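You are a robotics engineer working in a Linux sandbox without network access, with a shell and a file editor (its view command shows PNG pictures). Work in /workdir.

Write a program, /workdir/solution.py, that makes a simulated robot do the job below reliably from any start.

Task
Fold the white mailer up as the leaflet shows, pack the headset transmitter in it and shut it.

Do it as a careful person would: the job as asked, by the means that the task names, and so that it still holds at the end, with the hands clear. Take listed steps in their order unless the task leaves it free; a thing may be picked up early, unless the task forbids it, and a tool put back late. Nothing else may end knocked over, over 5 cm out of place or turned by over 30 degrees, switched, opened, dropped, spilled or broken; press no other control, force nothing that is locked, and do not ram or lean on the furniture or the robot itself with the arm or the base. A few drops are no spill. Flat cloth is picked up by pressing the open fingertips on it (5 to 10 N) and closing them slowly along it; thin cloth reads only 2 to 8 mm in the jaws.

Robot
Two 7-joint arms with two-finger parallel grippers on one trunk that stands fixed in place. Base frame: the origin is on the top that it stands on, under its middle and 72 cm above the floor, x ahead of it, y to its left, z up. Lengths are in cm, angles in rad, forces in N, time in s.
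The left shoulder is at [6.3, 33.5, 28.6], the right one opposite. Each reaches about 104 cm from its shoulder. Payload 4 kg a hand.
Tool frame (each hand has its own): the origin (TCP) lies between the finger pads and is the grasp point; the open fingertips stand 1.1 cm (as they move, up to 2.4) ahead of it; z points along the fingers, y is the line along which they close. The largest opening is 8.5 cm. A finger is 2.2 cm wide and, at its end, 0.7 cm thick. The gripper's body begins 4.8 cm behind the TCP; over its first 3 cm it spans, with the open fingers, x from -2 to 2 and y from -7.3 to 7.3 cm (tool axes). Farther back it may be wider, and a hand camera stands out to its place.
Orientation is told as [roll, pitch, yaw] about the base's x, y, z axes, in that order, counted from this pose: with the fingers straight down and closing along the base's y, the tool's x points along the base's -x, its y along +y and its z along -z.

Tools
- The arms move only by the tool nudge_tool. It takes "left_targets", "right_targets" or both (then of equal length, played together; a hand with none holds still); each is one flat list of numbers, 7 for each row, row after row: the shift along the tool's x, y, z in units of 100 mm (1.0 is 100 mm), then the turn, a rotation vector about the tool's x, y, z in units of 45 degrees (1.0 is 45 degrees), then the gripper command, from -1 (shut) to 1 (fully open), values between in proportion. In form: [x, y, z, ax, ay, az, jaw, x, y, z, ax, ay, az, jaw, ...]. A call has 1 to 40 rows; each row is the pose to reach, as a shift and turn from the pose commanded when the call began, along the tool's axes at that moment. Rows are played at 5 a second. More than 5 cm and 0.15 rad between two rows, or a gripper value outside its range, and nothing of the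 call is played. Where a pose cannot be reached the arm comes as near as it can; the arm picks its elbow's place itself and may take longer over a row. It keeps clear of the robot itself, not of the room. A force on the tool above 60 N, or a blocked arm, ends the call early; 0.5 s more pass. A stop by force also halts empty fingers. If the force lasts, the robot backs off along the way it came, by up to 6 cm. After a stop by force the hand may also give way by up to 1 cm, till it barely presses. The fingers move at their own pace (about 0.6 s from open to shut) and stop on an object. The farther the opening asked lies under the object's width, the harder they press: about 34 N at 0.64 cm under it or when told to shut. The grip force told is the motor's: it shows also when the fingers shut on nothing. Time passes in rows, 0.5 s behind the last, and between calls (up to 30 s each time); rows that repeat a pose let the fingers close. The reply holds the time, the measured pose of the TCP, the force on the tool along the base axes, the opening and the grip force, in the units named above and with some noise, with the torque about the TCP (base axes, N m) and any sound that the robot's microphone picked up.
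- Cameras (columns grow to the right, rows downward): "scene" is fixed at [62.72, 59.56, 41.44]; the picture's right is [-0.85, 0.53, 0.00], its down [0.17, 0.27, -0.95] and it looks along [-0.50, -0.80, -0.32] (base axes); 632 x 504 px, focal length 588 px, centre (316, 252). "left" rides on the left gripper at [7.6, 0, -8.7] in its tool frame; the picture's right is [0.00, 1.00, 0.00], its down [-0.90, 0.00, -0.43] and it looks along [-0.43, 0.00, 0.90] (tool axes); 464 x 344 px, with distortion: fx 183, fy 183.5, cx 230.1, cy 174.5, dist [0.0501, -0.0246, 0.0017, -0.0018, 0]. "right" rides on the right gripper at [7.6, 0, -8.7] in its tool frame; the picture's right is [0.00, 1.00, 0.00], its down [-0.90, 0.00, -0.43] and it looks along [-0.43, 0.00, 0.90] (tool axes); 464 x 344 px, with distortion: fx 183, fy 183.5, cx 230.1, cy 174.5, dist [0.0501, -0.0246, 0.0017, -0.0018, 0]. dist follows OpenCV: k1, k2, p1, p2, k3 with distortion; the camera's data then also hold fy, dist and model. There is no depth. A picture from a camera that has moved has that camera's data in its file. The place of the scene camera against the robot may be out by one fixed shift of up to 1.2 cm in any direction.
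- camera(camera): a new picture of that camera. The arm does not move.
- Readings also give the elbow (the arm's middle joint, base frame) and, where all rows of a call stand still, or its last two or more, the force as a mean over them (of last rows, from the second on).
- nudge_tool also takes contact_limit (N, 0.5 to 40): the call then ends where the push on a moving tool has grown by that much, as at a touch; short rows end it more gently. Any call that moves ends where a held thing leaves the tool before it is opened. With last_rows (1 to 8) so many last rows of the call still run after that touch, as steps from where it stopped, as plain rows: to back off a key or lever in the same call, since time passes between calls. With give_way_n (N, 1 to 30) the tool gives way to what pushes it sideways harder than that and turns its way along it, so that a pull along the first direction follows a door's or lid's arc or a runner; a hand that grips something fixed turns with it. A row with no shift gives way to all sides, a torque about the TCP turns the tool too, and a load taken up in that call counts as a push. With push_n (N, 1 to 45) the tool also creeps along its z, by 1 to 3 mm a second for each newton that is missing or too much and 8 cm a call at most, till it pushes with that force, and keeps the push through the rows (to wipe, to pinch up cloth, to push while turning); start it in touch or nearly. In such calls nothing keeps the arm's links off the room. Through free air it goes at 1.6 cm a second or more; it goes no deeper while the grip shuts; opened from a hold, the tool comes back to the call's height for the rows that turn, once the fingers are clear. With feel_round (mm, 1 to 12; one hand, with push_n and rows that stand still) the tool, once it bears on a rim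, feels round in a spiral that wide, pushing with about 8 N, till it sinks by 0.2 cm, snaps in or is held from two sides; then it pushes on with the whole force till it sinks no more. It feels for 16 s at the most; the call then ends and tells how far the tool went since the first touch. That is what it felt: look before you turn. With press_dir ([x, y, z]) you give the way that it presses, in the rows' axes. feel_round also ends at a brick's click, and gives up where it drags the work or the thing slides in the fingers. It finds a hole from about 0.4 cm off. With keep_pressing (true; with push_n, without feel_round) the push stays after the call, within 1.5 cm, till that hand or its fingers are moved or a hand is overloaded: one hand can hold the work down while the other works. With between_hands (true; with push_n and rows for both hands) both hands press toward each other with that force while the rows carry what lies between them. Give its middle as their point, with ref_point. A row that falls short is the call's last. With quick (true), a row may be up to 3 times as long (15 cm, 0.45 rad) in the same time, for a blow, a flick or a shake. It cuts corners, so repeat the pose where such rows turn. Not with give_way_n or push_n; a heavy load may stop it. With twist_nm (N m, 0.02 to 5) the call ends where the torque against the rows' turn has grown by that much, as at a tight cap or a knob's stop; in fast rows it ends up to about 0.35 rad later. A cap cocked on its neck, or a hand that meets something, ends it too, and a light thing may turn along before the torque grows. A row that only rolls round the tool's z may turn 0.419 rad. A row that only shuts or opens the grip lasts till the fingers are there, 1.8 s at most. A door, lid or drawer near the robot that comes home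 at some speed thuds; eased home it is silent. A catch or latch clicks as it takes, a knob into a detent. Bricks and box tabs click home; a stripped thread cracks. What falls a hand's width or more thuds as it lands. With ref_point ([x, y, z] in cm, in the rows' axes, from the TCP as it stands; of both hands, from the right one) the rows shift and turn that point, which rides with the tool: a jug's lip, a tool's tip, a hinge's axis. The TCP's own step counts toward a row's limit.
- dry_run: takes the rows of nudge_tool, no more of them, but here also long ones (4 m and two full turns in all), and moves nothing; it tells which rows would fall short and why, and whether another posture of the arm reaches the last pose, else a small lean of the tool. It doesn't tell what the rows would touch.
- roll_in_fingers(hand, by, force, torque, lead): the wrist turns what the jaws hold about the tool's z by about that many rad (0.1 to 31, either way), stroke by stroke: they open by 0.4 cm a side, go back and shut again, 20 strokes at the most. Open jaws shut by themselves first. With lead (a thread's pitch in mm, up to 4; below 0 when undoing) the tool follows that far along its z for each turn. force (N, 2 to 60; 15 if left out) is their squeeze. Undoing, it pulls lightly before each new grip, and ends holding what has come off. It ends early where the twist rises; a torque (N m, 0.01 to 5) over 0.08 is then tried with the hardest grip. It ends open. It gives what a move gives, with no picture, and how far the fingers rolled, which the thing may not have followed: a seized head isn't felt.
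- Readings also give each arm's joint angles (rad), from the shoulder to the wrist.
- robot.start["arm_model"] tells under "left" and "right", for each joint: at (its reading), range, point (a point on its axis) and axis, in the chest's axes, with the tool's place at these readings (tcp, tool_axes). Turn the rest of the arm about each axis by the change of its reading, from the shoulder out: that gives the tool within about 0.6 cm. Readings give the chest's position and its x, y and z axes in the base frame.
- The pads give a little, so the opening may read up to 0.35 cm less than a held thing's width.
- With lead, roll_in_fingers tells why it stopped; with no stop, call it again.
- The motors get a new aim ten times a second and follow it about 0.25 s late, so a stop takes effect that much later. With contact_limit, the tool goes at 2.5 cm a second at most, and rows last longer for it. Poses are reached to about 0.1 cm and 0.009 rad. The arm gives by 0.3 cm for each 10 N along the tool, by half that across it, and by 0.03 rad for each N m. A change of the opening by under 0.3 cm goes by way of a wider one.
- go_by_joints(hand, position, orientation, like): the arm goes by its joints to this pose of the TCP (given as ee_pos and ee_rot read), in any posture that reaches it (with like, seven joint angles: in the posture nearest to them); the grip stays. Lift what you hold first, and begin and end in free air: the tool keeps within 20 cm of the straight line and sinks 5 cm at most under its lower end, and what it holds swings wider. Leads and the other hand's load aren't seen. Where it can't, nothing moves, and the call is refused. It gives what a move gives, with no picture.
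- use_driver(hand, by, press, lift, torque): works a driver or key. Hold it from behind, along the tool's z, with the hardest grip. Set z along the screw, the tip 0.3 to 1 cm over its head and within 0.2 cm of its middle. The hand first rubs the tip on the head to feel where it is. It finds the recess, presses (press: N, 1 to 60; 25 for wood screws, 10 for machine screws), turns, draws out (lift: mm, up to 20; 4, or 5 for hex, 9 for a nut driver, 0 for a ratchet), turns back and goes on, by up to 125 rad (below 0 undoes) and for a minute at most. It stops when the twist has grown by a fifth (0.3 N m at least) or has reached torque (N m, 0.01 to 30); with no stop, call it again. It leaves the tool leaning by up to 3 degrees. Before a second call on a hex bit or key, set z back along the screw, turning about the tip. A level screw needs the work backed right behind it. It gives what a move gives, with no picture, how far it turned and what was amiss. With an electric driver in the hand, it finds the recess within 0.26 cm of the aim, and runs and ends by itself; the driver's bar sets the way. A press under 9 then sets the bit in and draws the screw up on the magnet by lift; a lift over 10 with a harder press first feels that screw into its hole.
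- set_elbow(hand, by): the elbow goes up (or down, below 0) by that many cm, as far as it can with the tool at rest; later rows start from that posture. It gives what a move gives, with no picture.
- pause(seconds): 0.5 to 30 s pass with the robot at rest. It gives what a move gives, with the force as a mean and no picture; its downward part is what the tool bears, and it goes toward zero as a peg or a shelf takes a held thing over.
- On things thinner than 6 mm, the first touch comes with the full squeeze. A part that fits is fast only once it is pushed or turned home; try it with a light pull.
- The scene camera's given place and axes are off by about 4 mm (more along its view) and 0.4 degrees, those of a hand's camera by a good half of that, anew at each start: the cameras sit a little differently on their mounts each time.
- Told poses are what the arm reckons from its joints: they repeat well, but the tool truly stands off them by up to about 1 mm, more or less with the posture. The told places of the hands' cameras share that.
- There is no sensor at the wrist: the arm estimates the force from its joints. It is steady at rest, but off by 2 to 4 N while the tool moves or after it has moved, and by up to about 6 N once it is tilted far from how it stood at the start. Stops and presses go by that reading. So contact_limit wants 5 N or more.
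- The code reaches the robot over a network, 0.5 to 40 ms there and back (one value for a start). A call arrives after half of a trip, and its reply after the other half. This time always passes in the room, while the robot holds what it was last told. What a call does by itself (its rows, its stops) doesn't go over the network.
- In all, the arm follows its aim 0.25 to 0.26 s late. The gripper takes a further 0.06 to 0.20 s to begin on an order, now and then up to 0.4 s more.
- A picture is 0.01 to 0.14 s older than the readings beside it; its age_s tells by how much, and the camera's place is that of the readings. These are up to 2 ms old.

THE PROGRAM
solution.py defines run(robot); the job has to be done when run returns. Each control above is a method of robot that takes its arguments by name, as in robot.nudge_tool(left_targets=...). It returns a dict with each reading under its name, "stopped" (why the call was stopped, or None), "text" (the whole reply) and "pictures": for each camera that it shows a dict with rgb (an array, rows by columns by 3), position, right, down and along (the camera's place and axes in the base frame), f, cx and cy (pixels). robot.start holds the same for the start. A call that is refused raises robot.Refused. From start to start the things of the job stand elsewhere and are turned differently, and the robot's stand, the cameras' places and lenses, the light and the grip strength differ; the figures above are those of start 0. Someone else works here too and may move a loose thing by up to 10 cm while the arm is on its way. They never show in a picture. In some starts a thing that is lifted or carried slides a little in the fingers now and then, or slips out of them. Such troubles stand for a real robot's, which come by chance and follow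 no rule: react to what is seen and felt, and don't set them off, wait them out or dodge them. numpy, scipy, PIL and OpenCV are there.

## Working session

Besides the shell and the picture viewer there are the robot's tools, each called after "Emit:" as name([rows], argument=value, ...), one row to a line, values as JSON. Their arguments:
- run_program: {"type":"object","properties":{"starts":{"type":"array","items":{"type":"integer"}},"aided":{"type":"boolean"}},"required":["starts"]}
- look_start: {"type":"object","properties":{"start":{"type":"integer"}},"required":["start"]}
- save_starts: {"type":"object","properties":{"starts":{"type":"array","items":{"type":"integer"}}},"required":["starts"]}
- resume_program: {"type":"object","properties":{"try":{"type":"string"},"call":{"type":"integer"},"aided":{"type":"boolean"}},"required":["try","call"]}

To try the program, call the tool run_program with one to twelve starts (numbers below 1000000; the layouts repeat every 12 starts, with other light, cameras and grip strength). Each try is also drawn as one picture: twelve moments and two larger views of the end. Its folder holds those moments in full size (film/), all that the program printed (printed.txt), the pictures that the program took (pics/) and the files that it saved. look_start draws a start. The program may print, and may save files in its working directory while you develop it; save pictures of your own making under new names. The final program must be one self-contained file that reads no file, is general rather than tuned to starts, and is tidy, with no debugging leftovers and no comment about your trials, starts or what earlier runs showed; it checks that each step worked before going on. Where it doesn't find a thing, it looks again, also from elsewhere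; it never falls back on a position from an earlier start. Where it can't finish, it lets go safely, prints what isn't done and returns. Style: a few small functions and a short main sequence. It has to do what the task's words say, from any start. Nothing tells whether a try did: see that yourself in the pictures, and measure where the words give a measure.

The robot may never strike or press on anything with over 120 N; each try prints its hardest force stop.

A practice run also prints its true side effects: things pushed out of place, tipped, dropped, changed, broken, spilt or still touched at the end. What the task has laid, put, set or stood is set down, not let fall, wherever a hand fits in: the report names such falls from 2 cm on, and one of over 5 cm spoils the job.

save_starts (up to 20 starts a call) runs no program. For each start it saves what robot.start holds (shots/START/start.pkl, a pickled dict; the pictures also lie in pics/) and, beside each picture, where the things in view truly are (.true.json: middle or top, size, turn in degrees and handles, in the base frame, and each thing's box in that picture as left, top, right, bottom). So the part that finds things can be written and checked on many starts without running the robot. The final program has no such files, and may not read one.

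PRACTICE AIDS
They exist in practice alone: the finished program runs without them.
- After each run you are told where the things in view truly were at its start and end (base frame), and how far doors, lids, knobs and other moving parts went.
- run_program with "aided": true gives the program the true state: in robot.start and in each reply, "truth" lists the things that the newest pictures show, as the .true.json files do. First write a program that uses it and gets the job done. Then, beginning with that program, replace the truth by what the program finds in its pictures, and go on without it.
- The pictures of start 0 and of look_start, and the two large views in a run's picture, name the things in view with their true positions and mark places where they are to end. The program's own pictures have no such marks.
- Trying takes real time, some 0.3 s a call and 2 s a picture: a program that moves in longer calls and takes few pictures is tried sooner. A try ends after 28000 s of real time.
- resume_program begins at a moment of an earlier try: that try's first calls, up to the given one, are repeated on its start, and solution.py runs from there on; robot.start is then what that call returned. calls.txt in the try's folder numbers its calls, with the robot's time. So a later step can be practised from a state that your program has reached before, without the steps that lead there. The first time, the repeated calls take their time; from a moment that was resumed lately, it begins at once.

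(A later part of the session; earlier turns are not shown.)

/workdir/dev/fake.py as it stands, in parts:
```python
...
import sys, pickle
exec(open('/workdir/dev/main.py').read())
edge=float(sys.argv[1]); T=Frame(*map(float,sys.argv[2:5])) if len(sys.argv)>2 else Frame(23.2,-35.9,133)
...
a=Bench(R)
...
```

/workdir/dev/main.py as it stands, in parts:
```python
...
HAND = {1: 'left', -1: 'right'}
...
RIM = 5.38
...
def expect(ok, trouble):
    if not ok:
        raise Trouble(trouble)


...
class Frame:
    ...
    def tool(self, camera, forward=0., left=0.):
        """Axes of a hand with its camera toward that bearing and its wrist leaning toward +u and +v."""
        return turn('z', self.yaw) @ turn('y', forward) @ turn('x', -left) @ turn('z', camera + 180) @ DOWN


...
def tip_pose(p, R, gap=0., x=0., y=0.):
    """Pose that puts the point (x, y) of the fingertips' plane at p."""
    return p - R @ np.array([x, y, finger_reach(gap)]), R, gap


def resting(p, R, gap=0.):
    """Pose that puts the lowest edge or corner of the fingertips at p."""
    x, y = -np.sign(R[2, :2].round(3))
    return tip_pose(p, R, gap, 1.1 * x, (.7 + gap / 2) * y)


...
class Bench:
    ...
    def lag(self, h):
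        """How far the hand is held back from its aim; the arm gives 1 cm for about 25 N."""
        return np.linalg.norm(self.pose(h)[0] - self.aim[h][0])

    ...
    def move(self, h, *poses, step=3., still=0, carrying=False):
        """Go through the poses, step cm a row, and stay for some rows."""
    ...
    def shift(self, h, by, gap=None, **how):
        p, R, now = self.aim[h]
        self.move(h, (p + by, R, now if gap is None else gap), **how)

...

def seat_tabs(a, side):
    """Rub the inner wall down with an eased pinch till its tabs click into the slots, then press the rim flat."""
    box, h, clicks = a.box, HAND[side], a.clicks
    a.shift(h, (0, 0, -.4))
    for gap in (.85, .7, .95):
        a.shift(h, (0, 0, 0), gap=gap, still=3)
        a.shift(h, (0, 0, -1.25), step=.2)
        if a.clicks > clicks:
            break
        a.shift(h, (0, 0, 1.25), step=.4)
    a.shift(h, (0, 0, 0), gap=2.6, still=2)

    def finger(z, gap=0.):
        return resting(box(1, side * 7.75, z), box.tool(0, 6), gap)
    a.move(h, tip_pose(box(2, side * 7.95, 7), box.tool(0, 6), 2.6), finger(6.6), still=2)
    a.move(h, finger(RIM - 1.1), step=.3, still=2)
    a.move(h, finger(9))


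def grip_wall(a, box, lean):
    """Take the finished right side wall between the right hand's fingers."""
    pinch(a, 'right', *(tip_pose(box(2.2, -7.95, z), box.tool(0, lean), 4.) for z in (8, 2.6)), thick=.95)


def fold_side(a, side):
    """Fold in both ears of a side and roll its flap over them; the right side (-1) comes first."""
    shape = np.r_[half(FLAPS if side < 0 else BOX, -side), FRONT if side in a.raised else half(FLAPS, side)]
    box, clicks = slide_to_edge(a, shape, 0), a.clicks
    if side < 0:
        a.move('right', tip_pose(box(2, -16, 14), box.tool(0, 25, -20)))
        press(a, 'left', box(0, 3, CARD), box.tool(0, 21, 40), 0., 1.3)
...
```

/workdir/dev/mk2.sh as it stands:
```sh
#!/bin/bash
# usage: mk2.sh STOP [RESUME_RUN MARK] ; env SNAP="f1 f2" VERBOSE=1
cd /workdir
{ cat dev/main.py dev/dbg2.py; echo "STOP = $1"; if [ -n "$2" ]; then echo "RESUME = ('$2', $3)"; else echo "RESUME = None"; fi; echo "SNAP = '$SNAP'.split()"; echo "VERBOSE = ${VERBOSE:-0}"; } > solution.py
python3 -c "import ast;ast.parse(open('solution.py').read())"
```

```bash
cd /workdir && grep -H "seat_tabs" runs/034_start*/log.txt runs/033_start*/log.txt | cut -c1-170
```

```text
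runs/034_start36/log.txt:[113] seat_tabs:512 r lag[-0.02 -0.1   0.32] F9 g0.92 q4=1.79 | 
runs/034_start36/log.txt:[114] seat_tabs:514 r lag[-0.   -0.12  0.35] F3 g0.95 q4=1.79 | 
runs/034_start36/log.txt:[115] seat_tabs:515 r lag[-0.03 -0.09  0.28] F6 g1.01 q4=1.80 | 
runs/034_start36/log.txt:[116] seat_tabs:519 r lag[-0.03 -0.12  0.27] F1 g2.65 q4=1.80 | 
runs/034_start36/log.txt:[118] seat_tabs:524 r lag[-0.01  0.32  0.77] F15 g0.00 q4=1.80 | 
runs/034_start36/log.txt:[158] seat_tabs:524 l lag[ 0.04 -0.07  0.97] F29 g0.00 q4=2.29 | 
runs/034_start37/log.txt:[113] seat_tabs:515 r lag[ 0.04 -0.04  0.88] F21 g0.96 q4=1.81 | 
runs/034_start37/log.txt:[114] seat_tabs:519 r lag[ 0.04 -0.06  0.88] F2 g2.64 q4=1.81 | 
runs/034_start37/log.txt:[116] seat_tabs:524 r lag[-0.01  0.12  0.97] F22 g0.00 q4=1.81 | 
runs/034_start37/log.txt:[153] seat_tabs:515 l lag[0.   0.07 0.64] F17 g0.96 q4=2.28 | 
runs/034_start37/log.txt:[154] seat_tabs:519 l lag[0.02 0.12 0.63] F1 g2.56 q4=2.28 | 
runs/034_start37/log.txt:[156] seat_tabs:524 l lag[-0.06 -0.06  0.97] F29 g0.00 q4=2.29 | 
runs/034_start38/log.txt:[121] seat_tabs:512 r lag[ 0.02 -0.27  0.34] F9 g0.91 q4=1.84 | 
runs/034_start38/log.txt:[122] seat_tabs:514 r lag[ 0.01 -0.29  0.36] F2 g0.96 q4=1.84 | 
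runs/034_start38/log.txt:[124] seat_tabs:515 l lag[0.   0.   0.88] F29 g0.00 q4=2.28 | 
runs/034_start38/log.txt:[125] seat_tabs:515 r lag[ 0.1  -0.28  0.28] F7 g0.96 q4=1.84 | 
runs/034_start38/log.txt:[126] seat_tabs:519 r lag[ 0.11 -0.3   0.27] F4 g2.65 q4=1.84 | 
runs/034_start38/log.txt:[128] seat_tabs:524 r lag[0.04 0.19 0.86] F15 g0.00 q4=1.84 | 
runs/034_start38/log.txt:[169] seat_tabs:524 l lag[ 0.07 -0.22  0.79] F23 g0.00 q4=2.29 | 
runs/034_start39/log.txt:[119] seat_tabs:512 r lag[ 0.08 -0.22  0.42] F11 g0.95 q4=1.80 | 
runs/034_start39/log.txt:[120] seat_tabs:514 r lag[ 0.07 -0.25  0.44] F1 g0.95 q4=1.81 | 
runs/034_start39/log.txt:[124] seat_tabs:524 r lag[0.06 0.26 0.83] F15 g0.00 q4=1.81 | 
runs/034_start39/log.txt:[165] seat_tabs:524 l lag[-0.   -0.04  0.97] F28 g0.00 q4=2.29 | 
runs/034_start40/log.txt:[128] seat_tabs:515 l lag[-0.08 -0.06  0.9 ] F29 g0.00 q4=2.32 | 
runs/034_start40/log.txt:[132] seat_tabs:524 r lag[0.02 0.16 0.89] F18 g0.00 q4=1.84 | 
runs/034_start40/log.txt:[169] seat_tabs:515 l lag[0.06 0.14 0.83] F23 g0.96 q4=2.29 | 
runs/034_start40/log.txt:[170] seat_tabs:519 l lag[0.06 0.16 0.81] F0 g2.64 q4=2.29 | 
runs/034_start40/log.txt:[172] seat_tabs:524 l lag[-0.01  0.01  0.97] F29 g0.00 q4=2.30 | 
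runs/034_start41/log.txt:[115] seat_tabs:512 r lag[-0.01 -0.18  0.26] F7 g0.91 q4=1.80 | 
runs/034_start41/log.txt:[116] seat_tabs:514 r lag[-0.01 -0.2   0.28] F1 g0.96 q4=1.80 | 
runs/034_start41/log.txt:[118] seat_tabs:515 l lag[-0.03 -0.02  0.9 ] F32 g0.00 q4=2.28 | 
runs/034_start41/log.txt:[122] seat_tabs:524 r lag[0.03 0.27 0.85] F17 g0.00 q4=1.81 | 
runs/034_start41/log.txt:[161] seat_tabs:515 l lag[0.04 0.05 1.19] F32 g0.96 q4=2.27 | 
runs/034_start41/log.txt:[162] seat_tabs:519 l lag[0.04 0.1  1.19] F1 g2.64 q4=2.27 | 
runs/034_start41/log.txt:[164] seat_tabs:524 l lag[ 0.06 -0.08  0.97] F26 g0.00 q4=2.27 | 
runs/034_start42/log.txt:[124] seat_tabs:524 r lag[-0.07  0.15  0.99] F27 g0.00 q4=1.83 | 
runs/034_start42/log.txt:[165] seat_tabs:524 l lag[ 0.11 -0.34  0.53] F14 g0.00 q4=2.28 | 
runs/034_start43/log.txt:[123] seat_tabs:512 r lag[-0.05 -0.05  0.38] F11 g0.93 q4=1.90 | 
runs/034_start43/log.txt:[124] seat_tabs:514 r lag[-0.08 -0.08  0.37] F1 g0.96 q4=1.91 | 
runs/034_start43/log.txt:[126] seat_tabs:515 l lag[-0.16 -0.    0.91] F32 g0.00 q4=2.44 | 
runs/034_start43/log.txt:[130] seat_tabs:524 r lag[-0.    0.14  1.07] F24 g0.00 q4=1.91 | 
runs/034_start43/log.txt:[170] seat_tabs:524 l lag[ 0.06 -0.15  0.78] F24 g0.00 q4=2.41 | 
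runs/034_start44/log.txt:[121] seat_tabs:512 r lag[ 0.01 -0.09  0.27] F7 g0.93 q4=1.81 | 
runs/034_start44/log.txt:[122] seat_tabs:514 r lag[ 0.   -0.07  0.29] F3 g1.00 q4=1.81 | 
runs/034_start44/log.txt:[123] seat_tabs:515 r lag[ 0.06 -0.03  0.44] F8 g1.05 q4=1.82 | 
runs/034_start44/log.txt:[125] seat_tabs:518 l lag[-0.04  0.03  0.9 ] F31 g0.00 q4=2.27 | 
runs/034_start44/log.txt:[128] seat_tabs:515 r lag[ 0.02 -0.06  0.54] F10 g0.95 q4=1.83 | 
runs/034_start44/log.txt:[129] seat_tabs:519 r lag[ 0.03 -0.07  0.54] F2 g2.60 q4=1.83 | 
runs/034_start44/log.txt:[131] seat_tabs:524 r lag[0.01 0.1  1.03] F24 g0.00 q4=1.82 | 
runs/034_start44/log.txt:[171] seat_tabs:524 l lag[ 0.06 -0.1   0.96] F29 g0.00 q4=2.28 | 
runs/034_start45/log.txt:[118] seat_tabs:524 r lag[-0.06  0.11  0.98] F20 g0.00 q4=1.82 | 
runs/034_start45/log.txt:[160] seat_tabs:524 l lag[-0.03 -0.11  0.97] F26 g0.00 q4=2.28 | 
runs/034_start46/log.txt:[121] seat_tabs:515 r lag[ 0.05 -0.04  0.86] F22 g0.93 q4=1.83 | 
runs/034_start46/log.txt:[122] seat_tabs:519 r lag[ 0.05 -0.06  0.84] F1 g2.62 q4=1.83 | 
runs/034_start46/log.txt:[124] seat_tabs:524 r lag[0.04 0.07 1.02] F23 g0.00 q4=1.83 | 
runs/034_start46/log.txt:[162] seat_tabs:515 l lag[ 0.01 -0.01  0.29] F8 g0.96 q4=2.28 | 
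runs/034_start46/log.txt:[163] seat_tabs:519 l lag[-0.01  0.12  0.29] F2 g2.59 q4=2.28 | 
runs/034_start46/log.txt:[165] seat_tabs:524 l lag[ 0.04 -0.16  0.81] F22 g0.00 q4=2.28 | 
runs/034_start47/log.txt:[126] seat_tabs:514 r lag[ 0.07 -0.27  0.25] F2 g0.96 q4=1.84 | 
runs/034_start47/log.txt:[130] seat_tabs:524 r lag[0.02 0.21 0.85] F21 g0.00 q4=1.84 | 
runs/034_start47/log.txt:[167] seat_tabs:515 l lag[-0.04 -0.01  1.08] F29 g0.96 q4=2.28 | 
runs/034_start47/log.txt:[168] seat_tabs:519 l lag[-0.06  0.04  1.07] F1 g2.64 q4=2.28 | 
runs/034_start47/log.txt:[170] seat_tabs:524 l lag[-0.03 -0.09  0.97] F28 g0.00 q4=2.29 | 
runs/033_start24/log.txt:[114] seat_tabs:512 r lag[ 0.02 -0.09  0.28] F4 g0.94 q4=1.82 | 
runs/033_start24/log.txt:[115] seat_tabs:514 r lag[ 0.02 -0.1   0.31] F1 g0.97 q4=1.82 | LIW=107 LWT=73
runs/033_start24/log.txt:[116] seat_tabs:515 r lag[ 0.07 -0.09  0.26] F6 g0.94 q4=1.82 | LIW=99 LWT=82
runs/033_start24/log.txt:[117] seat_tabs:519 r lag[ 0.07 -0.1   0.25] F1 g2.61 q4=1.83 | LBE=89 LIW=98
runs/033_start24/log.txt:[119] seat_tabs:524 r lag[0.04 0.35 0.95] F17 g0.00 q4=1.82 | LBE=90 LIW=88 LWT=92 M=[29.4,10.8,0.1]/91/0
runs/033_start24/log.txt:[120] seat_tabs:525 r lag[-0.01 -0.03  0.05] F1 g0.00 q4=1.79 | LBE=89 LFE=89 LIW=87 LOW=89 M=[29.4,10.8,0.2]/91/0
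runs/033_start24/log.txt:[156] seat_tabs:512 l lag[0.   0.05 0.13] F4 g0.97 q4=2.29 | M=[29.5,11.0,0.2]/91/0 RIW=109 RWT=71
runs/033_start24/log.txt:[157] seat_tabs:514 l lag[ 0.    0.07 -0.03] F1 g0.97 q4=2.29 | M=[29.4,11.0,0.2]/91/0 RIW=103 RWT=77
runs/033_start24/log.txt:[158] seat_tabs:515 l lag[0.04 0.03 1.12] F30 g0.97 q4=2.29 | M=[29.4,10.9,0.2]/91/0 RIW=100 RWT=80
runs/033_start24/log.txt:[159] seat_tabs:519 l lag[0.04 0.06 1.11] F2 g2.65 q4=2.29 | M=[29.4,11.0,0.2]/91/0 RIW=99
runs/033_start24/log.txt:[161] seat_tabs:524 l lag[ 0.01 -0.09  0.96] F29 g0.00 q4=2.29 | RIW=86 RWT=94
runs/033_start24/log.txt:[162] seat_tabs:525 l lag[-0.03  0.01  0.01] F3 g0.00 q4=2.25 | RBE=89 RFE=89 ROW=89 RWT=93
runs/033_start25/log.txt:[112] seat_tabs:514 r lag[ 0.06 -0.09  0.05] F1 g0.96 q4=1.85 | LIW=103 LWT=78
runs/033_start25/log.txt:[113] seat_tabs:515 r lag[ 0.14 -0.05  0.73] F13 g0.96 q4=1.85 | LIW=100 LWT=81 M=[29.0,10.1,0.1]/90/0
runs/033_start25/log.txt:[114] seat_tabs:519 r lag[ 0.14 -0.07  0.72] F3 g2.56 q4=1.85 | LBE=89 LIW=98 M=[29.0,10.1,0.2]/90/0
runs/033_start25/log.txt:[116] seat_tabs:524 r lag[-0.    0.08  1.03] F22 g0.00 q4=1.85 | LBE=90 LIW=87 LWT=93 M=[29.0,10.1,0.1]/90/0
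runs/033_start25/log.txt:[117] seat_tabs:525 r lag[ 0.02 -0.01  0.04] F2 g0.00 q4=1.81 | LBE=89 LFE=89 LOW=89 LWT=92 M=[29.0,10.1,0.2]/90/0
runs/033_start25/log.txt:[154] seat_tabs:512 l lag[-0.   -0.01 -0.02] F5 g0.96 q4=2.29 | M=[29.1,10.2,0.2]/90/0 RIW=108 RWT=72
runs/033_start25/log.txt:[155] seat_tabs:514 l lag[-0.02  0.03 -0.03] F2 g0.96 q4=2.29 | RIW=103 RWT=78
runs/033_start25/log.txt:[156] seat_tabs:515 l lag[0.01 0.   0.17] F8 g0.96 q4=2.29 | RIW=98 RWT=82
runs/033_start25/log.txt:[157] seat_tabs:519 l lag[0.01 0.07 0.19] F2 g2.59 q4=2.29 | M=[29.1,10.3,0.2]/90/0 RIW=97
runs/033_start25/log.txt:[159] seat_tabs:524 l lag[ 0.01 -0.13  0.95] F30 g0.00 q4=2.29 | RIW=86 RWT=94
runs/033_start25/log.txt:[160] seat_tabs:525 l lag[-0.01 -0.05 -0.07] F1 g0.00 q4=2.25 | RWT=93
runs/033_start26/log.txt:[114] seat_tabs:514 r lag[ 0.05 -0.18  0.28] F2 g0.96 q4=1.83 | LIW=103 LWT=78
runs/033_start26/log.txt:[116] seat_tabs:515 l lag[-0.05 -0.03  0.89] F31 g0.00 q4=2.28 | LIW=101 LWT=80 M=[29.7,10.3,0.2]/91/0
runs/033_start26/log.txt:[117] seat_tabs:515 r lag[ 0.07 -0.02  0.37] F8 g0.92 q4=1.83 | LIW=99 LWT=82
runs/033_start26/log.txt:[118] seat_tabs:519 r lag[ 0.06 -0.04  0.37] F3 g2.64 q4=1.83 | LBE=89 LFE=89 LIW=98
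runs/033_start26/log.txt:[120] seat_tabs:524 r lag[0.01 0.2  0.97] F20 g0.00 q4=1.83 | LBE=90 LFE=90 LIW=87 LWT=93 M=[29.7,10.3,0.1]/91/0
runs/033_start26/log.txt:[121] seat_tabs:525 r lag[0.03 0.03 0.13] F2 g0.00 q4=1.79 | LBE=89 LFE=89 LOW=89 LWT=92 M=[29.7,10.3,0.2]/91/0
runs/033_start26/log.txt:[155] seat_tabs:512 l lag[0.01 0.05 0.08] F3 g0.92 q4=2.27 | M=[29.8,10.6,0.2]/91/0 RIW=109 RWT=71
runs/033_start26/log.txt:[156] seat_tabs:514 l lag[ 0.05  0.07 -0.  ] F2 g0.96 q4=2.27 | RIW=102 RWT=79
runs/033_start26/log.txt:[157] seat_tabs:515 l lag[0.05 0.02 0.24] F6 g0.92 q4=2.27 | RIW=98 RWT=82
runs/033_start26/log.txt:[158] seat_tabs:519 l lag[ 0.02 -0.01  0.01] F2 g2.64 q4=2.28 | LFE=89 M=[29.8,10.7,0.2]/91/0 RIW=97
runs/033_start26/log.txt:[159] seat_tabs:523 l lag[ 0.05 -0.04  0.04] F3 g0.00 q4=2.26 | LFE=90
runs/033_start26/log.txt:[160] seat_tabs:524 l lag[ 0.11 -0.2   0.8 ] F22 g0.00 q4=2.28 | LFE=89 RBE=89 RFE=89 RIW=86 RWT=95
runs/033_start26/log.txt:[161] seat_tabs:525 l lag[-0.    0.01  0.04] F1 g0.00 q4=2.23 | LFE=90 RWT=93
runs/033_start27/log.txt:[119] seat_tabs:512 r lag[ 0.04 -0.1   0.27] F7 g0.92 q4=1.83 | 
runs/033_start27/log.txt:[120] seat_tabs:514 r lag[ 0.04 -0.13  0.28] F2 g0.95 q4=1.83 | LIW=103 LWT=78
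runs/033_start27/log.txt:[121] seat_tabs:515 r lag[ 0.11 -0.12  0.89] F20 g0.92 q4=1.83 | LIW=101 LWT=80 M=[29.2,10.6,0.1]/90/0
runs/033_start27/log.txt:[122] seat_tabs:519 r lag[ 0.11 -0.14  0.88] F2 g2.65 q4=1.84 | LBE=89 LFE=89 LIW=99 M=[29.2,10.6,0.2]/90/0
runs/033_start27/log.txt:[124] seat_tabs:524 r lag[0.01 0.08 1.  ] F23 g0.00 q4=1.83 | LBE=90 LFE=90 LIW=87 LWT=94 M=[29.2,10.6,0.1]/90/0
runs/033_start27/log.txt:[125] seat_tabs:525 r lag[ 0.03 -0.07  0.04] F2 g0.00 q4=1.80 | LBE=89 LFE=89 LOW=89 LWT=92 M=[29.2,10.6,0.2]/90/0
runs/033_start27/log.txt:[159] seat_tabs:512 l lag[-0.03  0.02  0.1 ] F4 g0.92 q4=2.28 | M=[29.4,10.9,0.2]/89/0 RWT=72
runs/033_start27/log.txt:[160] seat_tabs:514 l lag[-0.06  0.06 -0.  ] F3 g0.95 q4=2.28 | RIW=103 RWT=78
runs/033_start27/log.txt:[161] seat_tabs:515 l lag[0.03 0.03 0.2 ] F7 g0.92 q4=2.29 | M=[29.5,10.9,0.2]/89/0 RIW=98 RWT=82
runs/033_start27/log.txt:[162] seat_tabs:519 l lag[0.01 0.12 0.18] F1 g2.58 q4=2.29 | LFE=89 M=[29.4,11.0,0.2]/89/0 RBE=89 RFE=89 RIW=97
runs/033_start27/log.txt:[164] seat_tabs:524 l lag[-0.03 -0.08  0.97] F28 g0.00 q4=2.29 | RBE=90 RFE=90 RIW=86 RWT=94
runs/033_start27/log.txt:[165] seat_tabs:525 l lag[-0.03  0.01  0.03] F1 g0.00 q4=2.24 | RBE=89 RFE=89 ROW=89 RWT=93
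runs/033_start28/log.txt:[122] seat_tabs:512 r lag[ 0.06 -0.16  0.26] F9 g0.92 q4=1.83 | M=[29.3,10.4,0.1]/89/0
runs/033_start28/log.txt:[123] seat_tabs:514 r lag[ 0.02 -0.18  0.28] F3 g0.92 q4=1.83 | LIW=109 LWT=71 M=[29.3,10.4,0.2]/89/0
runs/033_start28/log.txt:[125] seat_tabs:515 l lag[-0.05  0.05  0.9 ] F31 g0.00 q4=2.27 | LIW=99 LWT=82
runs/033_start28/log.txt:[127] seat_tabs:519 r lag[-0.08  0.09 -0.03] F2 g2.59 q4=1.83 | LBE=89 LFE=89 LIW=98
runs/033_start28/log.txt:[129] seat_tabs:524 r lag[-0.01  0.34  0.85] F19 g0.00 q4=1.83 | LBE=90 LFE=90 LIW=87 LWT=93 M=[29.3,10.4,0.1]/89/0
runs/033_start28/log.txt:[130] seat_tabs:525 r lag[-0.08  0.03 -0.04] F3 g0.00 q4=1.80 | LBE=89 LFE=89 LIW=86 LOW=89 M=[29.3,10.4,0.2]/89/0
runs/033_start28/log.txt:[165] seat_tabs:512 l lag[-0.03  0.01  0.15] F5 g0.92 q4=2.28 | M=[29.3,10.7,0.2]/89/0
runs/033_start28/log.txt:[166] seat_tabs:514 l lag[-0.04  0.06  0.14] F0 g0.92 q4=2.28 | RIW=110 RWT=70
runs/033_start28/log.txt:[167] seat_tabs:515 l lag[0.01 0.   0.22] F7 g0.92 q4=2.29 | RIW=99 RWT=81
runs/033_start28/log.txt:[168] seat_tabs:519 l lag[0.01 0.02 0.21] F2 g2.59 q4=2.29 | M=[29.3,10.8,0.2]/89/0 RBE=89 RIW=98
runs/033_start28/log.txt:[170] seat_tabs:524 l lag[-0.09 -0.1   0.97] F27 g0.00 q4=2.29 | LBE=89 LFE=89 RBE=90 RIW=86 RWT=94
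runs/033_start28/log.txt:[171] seat_tabs:525 l lag[-0.05  0.01 -0.  ] F1 g0.00 q4=2.24 | LBE=90 LFE=90 RBE=89 RFE=89 RIW=87 ROW=89 RWT=93
runs/033_start29/log.txt:[120] seat_tabs:512 r lag[ 0.18 -0.12  0.28] F6 g0.97 q4=1.83 | 
runs/033_start29/log.txt:[121] seat_tabs:514 r lag[ 0.19 -0.15  0.28] F2 g0.97 q4=1.83 | LIW=104 LWT=76
runs/033_start29/log.txt:[122] seat_tabs:515 r lag[ 0.13 -0.13  0.31] F6 g1.01 q4=1.84 | LIW=100 LWT=80
runs/033_start29/log.txt:[123] seat_tabs:519 r lag[ 0.13 -0.13  0.3 ] F1 g2.65 q4=1.84 | LBE=89 LFE=89 LIW=99
runs/033_start29/log.txt:[125] seat_tabs:524 r lag[0.05 0.06 1.09] F23 g0.00 q4=1.84 | LBE=90 LFE=90 LIW=87 LWT=94 M=[28.8,10.5,0.1]/88/0
runs/033_start29/log.txt:[126] seat_tabs:525 r lag[ 0.07 -0.1   0.06] F3 g0.00 q4=1.80 | LBE=89 LFE=89 LOW=89 LWT=92 M=[28.8,10.5,0.2]/88/0
runs/033_start29/log.txt:[162] seat_tabs:512 l lag[-0.04  0.02  0.04] F4 g0.92 q4=2.28 | M=[29.1,10.8,0.2]/88/0
runs/033_start29/log.txt:[163] seat_tabs:514 l lag[-0.05  0.02  0.02] F3 g0.97 q4=2.28 | RIW=104 RWT=77
runs/033_start29/log.txt:[164] seat_tabs:515 l lag[0.01 0.01 0.12] F5 g0.92 q4=2.28 | RIW=99 RWT=81
runs/033_start29/log.txt:[165] seat_tabs:519 l lag[ 0. -0. -0.] F4 g2.65 q4=2.28 | RBE=89 RFE=89 RIW=98
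runs/033_start29/log.txt:[167] seat_tabs:524 l lag[ 0.02 -0.09  0.99] F29 g0.00 q4=2.29 | RBE=90 RFE=90 RIW=87 RWT=94
runs/033_start29/log.txt:[168] seat_tabs:525 l lag[-0.05  0.01  0.02] F3 g0.00 q4=2.24 | RBE=89 RFE=89 ROW=89 RWT=93
runs/033_start30/log.txt:[119] seat_tabs:512 r lag[ 0.02 -0.16  0.36] F9 g0.91 q4=1.82 | M=[29.6,10.4,0.1]/91/0
runs/033_start30/log.txt:[120] seat_tabs:514 r lag[-0.04 -0.18  0.36] F1 g0.91 q4=1.82 | LIW=109 LWT=71 M=[29.6,10.4,0.2]/91/0
runs/033_start30/log.txt:[122] seat_tabs:515 l lag[-0.11  0.02  0.91] F30 g0.00 q4=2.29 | LIW=100 LWT=80
runs/033_start30/log.txt:[123] seat_tabs:515 r lag[ 0.05 -0.16  0.62] F12 g0.91 q4=1.82 | LWT=81 M=[29.6,10.4,0.1]/91/0
runs/033_start30/log.txt:[124] seat_tabs:519 r lag[ 0.06 -0.17  0.62] F0 g2.59 q4=1.82 | LBE=89 LIW=98 M=[29.6,10.4,0.2]/91/0
runs/033_start30/log.txt:[126] seat_tabs:524 r lag[-0.01  0.29  0.84] F16 g0.00 q4=1.82 | LBE=90 LIW=91 LWT=90 M=[29.6,10.4,0.1]/91/0
runs/033_start30/log.txt:[127] seat_tabs:525 r lag[-0.01  0.01  0.15] F1 g0.00 q4=1.78 | LBE=89 LFE=89 LIW=90 LOW=89 LWT=89 M=[29.6,10.4,0.2]/91/0
runs/033_start30/log.txt:[162] seat_tabs:512 l lag[-0.01  0.01  0.05] F2 g0.91 q4=2.28 | M=[29.7,10.6,0.2]/91/0 RIW=109
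runs/033_start30/log.txt:[163] seat_tabs:514 l lag[-0.02  0.02  0.04] F2 g0.96 q4=2.28 | RIW=105 RWT=76
runs/033_start30/log.txt:[164] seat_tabs:515 l lag[ 0.05 -0.01  0.3 ] F7 g0.91 q4=2.29 | RIW=99 RWT=82
runs/033_start30/log.txt:[165] seat_tabs:519 l lag[0.03 0.02 0.28] F1 g2.59 q4=2.29 | M=[29.7,10.7,0.2]/91/0 RBE=89 RIW=98
runs/033_start30/log.txt:[166] seat_tabs:523 l lag[-0.02 -0.    0.04] F1 g0.00 q4=2.27 | M=[29.7,10.6,0.2]/91/0
runs/033_start30/log.txt:[167] seat_tabs:524 l lag[-0.02 -0.1   0.97] F27 g0.00 q4=2.29 | RBE=90 RIW=86 RWT=94
runs/033_start30/log.txt:[168] seat_tabs:525 l lag[-0.02 -0.06  0.03] F1 g0.00 q4=2.24 | RBE=89 RFE=89 ROW=89 RWT=93
runs/033_start31/log.txt:[114] seat_tabs:514 r lag[-0.01 -0.12  0.25] F1 g0.94 q4=1.91 | LIW=109 LWT=71
runs/033_start31/log.txt:[115] seat_tabs:515 r lag[ 0.01 -0.08  1.14] F26 g0.94 q4=1.90 | LIW=99 LWT=81 M=[24.8,11.2,0.1]/91/0
runs/033_start31/log.txt:[116] seat_tabs:519 r lag[ 0.01 -0.1   1.13] F3 g2.57 q4=1.90 | LBE=89 LIW=98 M=[24.8,11.2,0.2]/91/0
runs/033_start31/log.txt:[118] seat_tabs:524 r lag[0.   0.04 0.99] F22 g0.00 q4=1.90 | LBE=90 LIW=88 LWT=92 M=[24.8,11.2,0.1]/91/0
runs/033_start31/log.txt:[119] seat_tabs:525 r lag[-0.05 -0.05  0.02] F2 g0.00 q4=1.87 | LBE=89 LFE=89 LOW=89 LWT=91 M=[24.8,11.2,0.2]/91/0
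runs/033_start31/log.txt:[153] seat_tabs:512 l lag[-0.03 -0.    0.06] F4 g0.94 q4=2.42 | M=[25.0,11.3,0.2]/91/0 RIW=109 RWT=71
runs/033_start31/log.txt:[154] seat_tabs:514 l lag[-0.03  0.05 -0.02] F1 g0.97 q4=2.42 | RIW=103 RWT=77
runs/033_start31/log.txt:[155] seat_tabs:515 l lag[0.01 0.05 0.91] F27 g0.97 q4=2.42 | RIW=100 RWT=80
runs/033_start31/log.txt:[156] seat_tabs:519 l lag[0.   0.07 0.89] F1 g2.57 q4=2.42 | M=[25.0,11.4,0.2]/91/0 RIW=99
runs/033_start31/log.txt:[158] seat_tabs:524 l lag[-0.03 -0.11  0.99] F33 g0.00 q4=2.42 | RIW=86 RWT=94
runs/033_start31/log.txt:[159] seat_tabs:525 l lag[-0.03 -0.01 -0.02] F1 g0.00 q4=2.37 | RBE=89 RFE=89 RWT=93
runs/033_start32/log.txt:[114] seat_tabs:514 r lag[ 0.01 -0.26  0.24] F1 g0.97 q4=1.85 | LIW=103 LWT=77
runs/033_start32/log.txt:[115] seat_tabs:515 r lag[ 0.02 -0.21  1.34] F32 g0.97 q4=1.84 | LIW=100 LWT=80 M=[29.2,10.4,0.1]/90/0
runs/033_start32/log.txt:[116] seat_tabs:519 r lag[ 0.01 -0.23  1.33] F1 g2.65 q4=1.84 | LBE=89 LIW=99 M=[29.2,10.4,0.2]/90/0
runs/033_start32/log.txt:[117] seat_tabs:523 r lag[-0.03 -0.03 -0.04] F1 g0.00 q4=1.83 | M=[29.2,10.3,0.2]/90/0
runs/033_start32/log.txt:[118] seat_tabs:524 r lag[-0.04  0.24  0.78] F16 g0.00 q4=1.84 | LBE=90 LIW=87 LWT=93 M=[29.2,10.3,0.1]/90/0
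runs/033_start32/log.txt:[119] seat_tabs:525 r lag[-0.1  -0.1  -0.08] F1 g0.00 q4=1.81 | LBE=89 LFE=89 LIW=86 LOW=89 M=[29.2,10.3,0.2]/90/0
runs/033_start32/log.txt:[154] seat_tabs:512 l lag[0.01 0.05 0.26] F7 g0.97 q4=2.28 | M=[29.3,10.7,0.2]/90/0
runs/033_start32/log.txt:[155] seat_tabs:514 l lag[0.01 0.19 0.26] F3 g0.97 q4=2.28 | M=[29.3,10.8,0.2]/90/0 RIW=103 RWT=77
runs/033_start32/log.txt:[156] seat_tabs:515 l lag[0.04 0.15 1.14] F31 g0.97 q4=2.28 | M=[29.3,10.8,0.2]/89/0 RIW=100 RWT=81
runs/033_start32/log.txt:[157] seat_tabs:519 l lag[0.04 0.19 1.13] F3 g2.65 q4=2.28 | RIW=98
runs/033_start32/log.txt:[159] seat_tabs:524 l lag[-0.08 -0.17  0.78] F22 g0.00 q4=2.29 | LFE=89 RBE=89 RIW=86 RWT=95
runs/033_start32/log.txt:[160] seat_tabs:525 l lag[-0.1   0.03 -0.  ] F3 g0.00 q4=2.24 | LFE=90 RFE=89 RWT=94
runs/033_start33/log.txt:[121] seat_tabs:512 r lag[ 0.13 -0.31  0.41] F9 g0.92 q4=1.83 | M=[29.2,10.1,0.1]/92/0
runs/033_start33/log.txt:[122] seat_tabs:514 r lag[ 0.14 -0.35  0.44] F1 g0.97 q4=1.83 | LIW=101 LWT=79 M=[29.2,10.1,0.2]/92/0
runs/033_start33/log.txt:[123] seat_tabs:515 r lag[ 0.14 -0.32  0.33] F8 g0.92 q4=1.83 | LIW=98 LWT=83
runs/033_start33/log.txt:[124] seat_tabs:519 r lag[ 0.14 -0.34  0.33] F1 g2.59 q4=1.83 | LBE=89 LIW=96
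runs/033_start33/log.txt:[126] seat_tabs:524 r lag[0.05 0.15 0.85] F17 g0.00 q4=1.83 | LBE=90 LIW=87 LWT=93 M=[29.2,10.1,0.1]/92/0
runs/033_start33/log.txt:[127] seat_tabs:525 r lag[ 0.02 -0.07  0.08] F1 g0.00 q4=1.80 | LBE=89 LFE=89 LIW=86 LOW=89 M=[29.2,10.1,0.2]/92/0
runs/033_start33/log.txt:[162] seat_tabs:512 l lag[-0.04  0.01  0.06] F4 g0.92 q4=2.29 | M=[29.3,10.5,0.2]/92/0 RIW=108 RWT=72
runs/033_start33/log.txt:[163] seat_tabs:514 l lag[0.01 0.03 0.07] F2 g0.97 q4=2.29 | RIW=103 RWT=77
runs/033_start33/log.txt:[164] seat_tabs:515 l lag[0.06 0.02 0.13] F6 g0.92 q4=2.29 | RFE=89 RIW=99 RWT=82
runs/033_start33/log.txt:[165] seat_tabs:519 l lag[0.07 0.09 0.11] F3 g2.59 q4=2.29 | LFE=89 M=[29.3,10.6,0.2]/92/0 RBE=89 RIW=97
runs/033_start33/log.txt:[167] seat_tabs:524 l lag[ 0.03 -0.26  0.8 ] F22 g0.00 q4=2.29 | RIW=86 RWT=95
runs/033_start33/log.txt:[168] seat_tabs:525 l lag[-0.03 -0.05 -0.  ] F1 g0.00 q4=2.25 | LFE=90 ROW=89 RWT=94
runs/033_start34/log.txt:[118] seat_tabs:514 r lag[ 0.07 -0.14  0.22] F0 g0.94 q4=1.83 | LIW=103 LWT=78
runs/033_start34/log.txt:[119] seat_tabs:515 r lag[ 0.12 -0.13  1.06] F25 g0.91 q4=1.84 | LIW=100 LWT=80 M=[29.4,10.4,0.1]/90/0
runs/033_start34/log.txt:[120] seat_tabs:519 r lag[ 0.1  -0.12  1.06] F3 g2.62 q4=1.83 | LBE=89 LFE=89 LIW=98 LWT=81 M=[29.4,10.4,0.2]/90/0
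runs/033_start34/log.txt:[122] seat_tabs:524 r lag[0.02 0.11 0.97] F22 g0.00 q4=1.84 | LBE=90 LFE=90 LIW=87 LWT=94 M=[29.4,10.4,0.1]/90/0
runs/033_start34/log.txt:[123] seat_tabs:525 r lag[ 0.   -0.08 -0.09] F1 g0.00 q4=1.81 | LBE=89 LFE=89 LOW=89 LWT=92 M=[29.4,10.4,0.2]/90/0
runs/033_start34/log.txt:[158] seat_tabs:512 l lag[0.03 0.08 0.18] F5 g0.91 q4=2.27 | M=[29.5,10.7,0.2]/90/0 RIW=110
runs/033_start34/log.txt:[159] seat_tabs:514 l lag[-0.    0.01  0.08] F4 g0.94 q4=2.27 | M=[29.6,10.6,0.2]/90/0 RIW=103 RWT=78
runs/033_start34/log.txt:[160] seat_tabs:515 l lag[0.04 0.01 1.03] F25 g0.94 q4=2.27 | M=[29.5,10.7,0.2]/89/0 RIW=100 RWT=81
runs/033_start34/log.txt:[161] seat_tabs:519 l lag[0.02 0.05 1.  ] F3 g2.62 q4=2.28 | M=[29.5,10.7,0.2]/90/0 RBE=89 RFE=89 RIW=98
runs/033_start34/log.txt:[163] seat_tabs:524 l lag[-0.03 -0.11  0.96] F23 g0.00 q4=2.28 | M=[29.5,10.7,0.2]/89/0 RBE=90 RFE=90 RIW=86 RWT=94
runs/033_start34/log.txt:[164] seat_tabs:525 l lag[-0.05  0.02  0.07] F4 g0.00 q4=2.23 | M=[29.5,10.7,0.2]/90/0 RBE=89 RFE=89 RIW=87 ROW=89 RWT=93
runs/033_start35/log.txt:[123] seat_tabs:512 r lag[ 0.07 -0.24  0.31] F9 g0.95 q4=1.84 | 
runs/033_start35/log.txt:[124] seat_tabs:514 r lag[ 0.03 -0.26  0.31] F1 g0.95 q4=1.84 | LIW=109 LWT=71
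runs/033_start35/log.txt:[125] seat_tabs:515 r lag[ 0.11 -0.22  0.86] F19 g0.95 q4=1.84 | LIW=100 LWT=81 M=[29.4,10.1,0.1]/90/0
runs/033_start35/log.txt:[126] seat_tabs:519 r lag[ 0.11 -0.23  0.85] F1 g2.55 q4=1.84 | LBE=89 LFE=89 LIW=98 M=[29.4,10.1,0.2]/90/0
runs/033_start35/log.txt:[127] seat_tabs:523 r lag[ 0.07 -0.13  0.04] F0 g0.00 q4=1.83 | M=[29.4,10.0,0.2]/90/0
runs/033_start35/log.txt:[128] seat_tabs:524 r lag[0.06 0.18 0.81] F17 g0.00 q4=1.84 | LBE=90 LFE=90 LIW=87 LWT=94 M=[29.4,10.0,0.1]/90/0
runs/033_start35/log.txt:[129] seat_tabs:525 r lag[-0.06 -0.13  0.02] F1 g0.00 q4=1.81 | LBE=89 LFE=89 LIW=86 LOW=89 LWT=93 M=[29.4,10.0,0.2]/90/0
runs/033_start35/log.txt:[163] seat_tabs:512 l lag[0.03 0.03 0.14] F5 g0.91 q4=2.28 | M=[29.5,10.4,0.2]/90/0
runs/033_start35/log.txt:[164] seat_tabs:514 l lag[ 0.01  0.   -0.03] F2 g0.91 q4=2.28 | RIW=104 RWT=77
runs/033_start35/log.txt:[166] seat_tabs:515 l lag[-0.01  0.03 -0.  ] F2 g0.91 q4=2.28 | RIW=99 RWT=81
runs/033_start35/log.txt:[167] seat_tabs:519 l lag[ 0.   -0.07 -0.01] F1 g2.58 q4=2.28 | LFE=89 M=[29.5,10.5,0.2]/90/0 RBE=89 RFE=89 RIW=98
runs/033_start35/log.txt:[169] seat_tabs:524 l lag[ 0.09 -0.28  0.82] F22 g0.00 q4=2.28 | RIW=86 RWT=95
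runs/033_start35/log.txt:[170] seat_tabs:525 l lag[-0.01  0.01 -0.01] F2 g0.00 q4=2.24 | LFE=90 RIW=85 RWT=94
```

```bash
cd /workdir && cp dev/main.py dev/bak/main_036.py && python3 - <<'E'
s=open('dev/main.py').read()
old=s[s.index("    a.shift(h, (0, 0, 0), gap=2.6, still=2)\n\n    def finger(z, gap=0.):"):s.index("def grip_wall")]
new='''    a.shift(h, (0, 0, 0), gap=2.6, still=2)
    a.move(h, tip_pose(box(2, side * 7.95, 7), box.tool(0, 6), 2.6))


def flatten_rim(a, side):
    """Press the top of a side wall level, again farther out if the fingertip slides off it."""
    h = HAND[side]

    def finger(z):
        return resting(a.box(1, side * v, z), a.box.tool(0, 6))
    for v in (7.85, 8.15):
        a.move(h, finger(6.6), still=2)
        a.move(h, finger(RIM - 1.1), step=.3, still=2)
        bore = a.lag(h) > .75
        a.move(h, finger(9))
        if bore:
            return


'''
s=s.replace(old,new)
s=s.replace('"""Rub the inner wall down with an eased pinch till its tabs click into the slots, then press the rim flat."""','"""Rub the inner wall down with an eased pinch till its tabs click into the slots."""')
s=s.replace("    seat_tabs(a, side)\n    expect(a.clicks","    seat_tabs(a, side)\n    flatten_rim(a, side)\n    expect(a.clicks")
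open('dev/main.py','w').write(s)
E
diff dev/bak/main_036.py dev/main.py; python3 dev/fake.py 31.5 2>&1 | tail -20
```

```text
510c510
<     """Rub the inner wall down with an eased pinch till its tabs click into the slots, then press the rim flat."""
---
>     """Rub the inner wall down with an eased pinch till its tabs click into the slots."""
519a520
>     a.move(h, tip_pose(box(2, side * 7.95, 7), box.tool(0, 6), 2.6))
521,525c522,535
<     def finger(z, gap=0.):
<         return resting(box(1, side * 7.75, z), box.tool(0, 6), gap)
<     a.move(h, tip_pose(box(2, side * 7.95, 7), box.tool(0, 6), 2.6), finger(6.6), still=2)
<     a.move(h, finger(RIM - 1.1), step=.3, still=2)
<     a.move(h, finger(9))
---
> 
> def flatten_rim(a, side):
>     """Press the top of a side wall level, again farther out if the fingertip slides off it."""
>     h = HAND[side]
> 
>     def finger(z):
>         return resting(a.box(1, side * v, z), a.box.tool(0, 6))
>     for v in (7.85, 8.15):
>         a.move(h, finger(6.6), still=2)
>         a.move(h, finger(RIM - 1.1), step=.3, still=2)
>         bore = a.lag(h) > .75
>         a.move(h, finger(9))
>         if bore:
>             return
548a559
>     flatten_rim(a, side)
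(1, 'find_mailer:306', 'right') [33.9 14.5 16.6 -0.  -0.2]
(6, 'fold_ear:454', 'left') [30.8  0.1 27.6  2.7 56.7]
(6, 'fold_ear:457', 'left') [30.8  0.8 28.9  2.7 57.7]
(6, 'roll_flap:502', 'left') [32.1 -0.3 30.   2.5 56.4]
(6, 'roll_flap:505', 'left') [32.1  1.  30.6  2.5 57.9]
(6, 'seat_tabs:512', 'left') [32.   1.1 30.5  2.5 57.9]
(6, 'seat_tabs:514', 'left') [32.   1.1 30.5  2.5 57.9]
(6, 'seat_tabs:515', 'left') [31.8  1.1 30.3  2.5 57.9]
(6, 'seat_tabs:518', 'left') [31.8  1.1 30.4  2.5 57.9]
(6, 'seat_tabs:519', 'left') [32.   1.1 30.5  2.5 57.9]
(6, 'seat_tabs:520', 'left') [33.   1.3 31.4  2.6 57.9]
(9, 'crease_tuck:628', 'left') [32.7  1.4 15.8  2.1 46.9]
(11, 'close_lid:652', 'left') [29.4  1.5 15.   2.2 45.7]
(11, 'close_lid:654', 'left') [28.9  0.1 15.7  2.2 45.7]
(11, 'close_lid:656', 'left') [28.2  1.1 21.1  2.3 45.7]
(11, 'close_lid:657', 'left') [29.9  1.4 21.4  2.2 45.9]
(11, 'close_lid:660', 'left') [27.1  0.3 20.2  2.2 45.9]
(11, 'close_lid:662', 'left') [27.2  0.4 20.3  2.3 45.9]
(11, 'close_lid:663', 'left') [28.7  0.4 20.9  2.3 45.9]
(11, 'shut:672', 'right') [31.9 25.2 13.4 -0.1 29. ]
```

```bash
cd /workdir && dev/mk2.sh 12 && tail -5 solution.py
```

```text
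    _tuc0(a); log('   shows TRUE'); log('   shows UP', a.camera_shift)
STOP = 12
RESUME = None
SNAP = ''.split()
VERBOSE = 0
```

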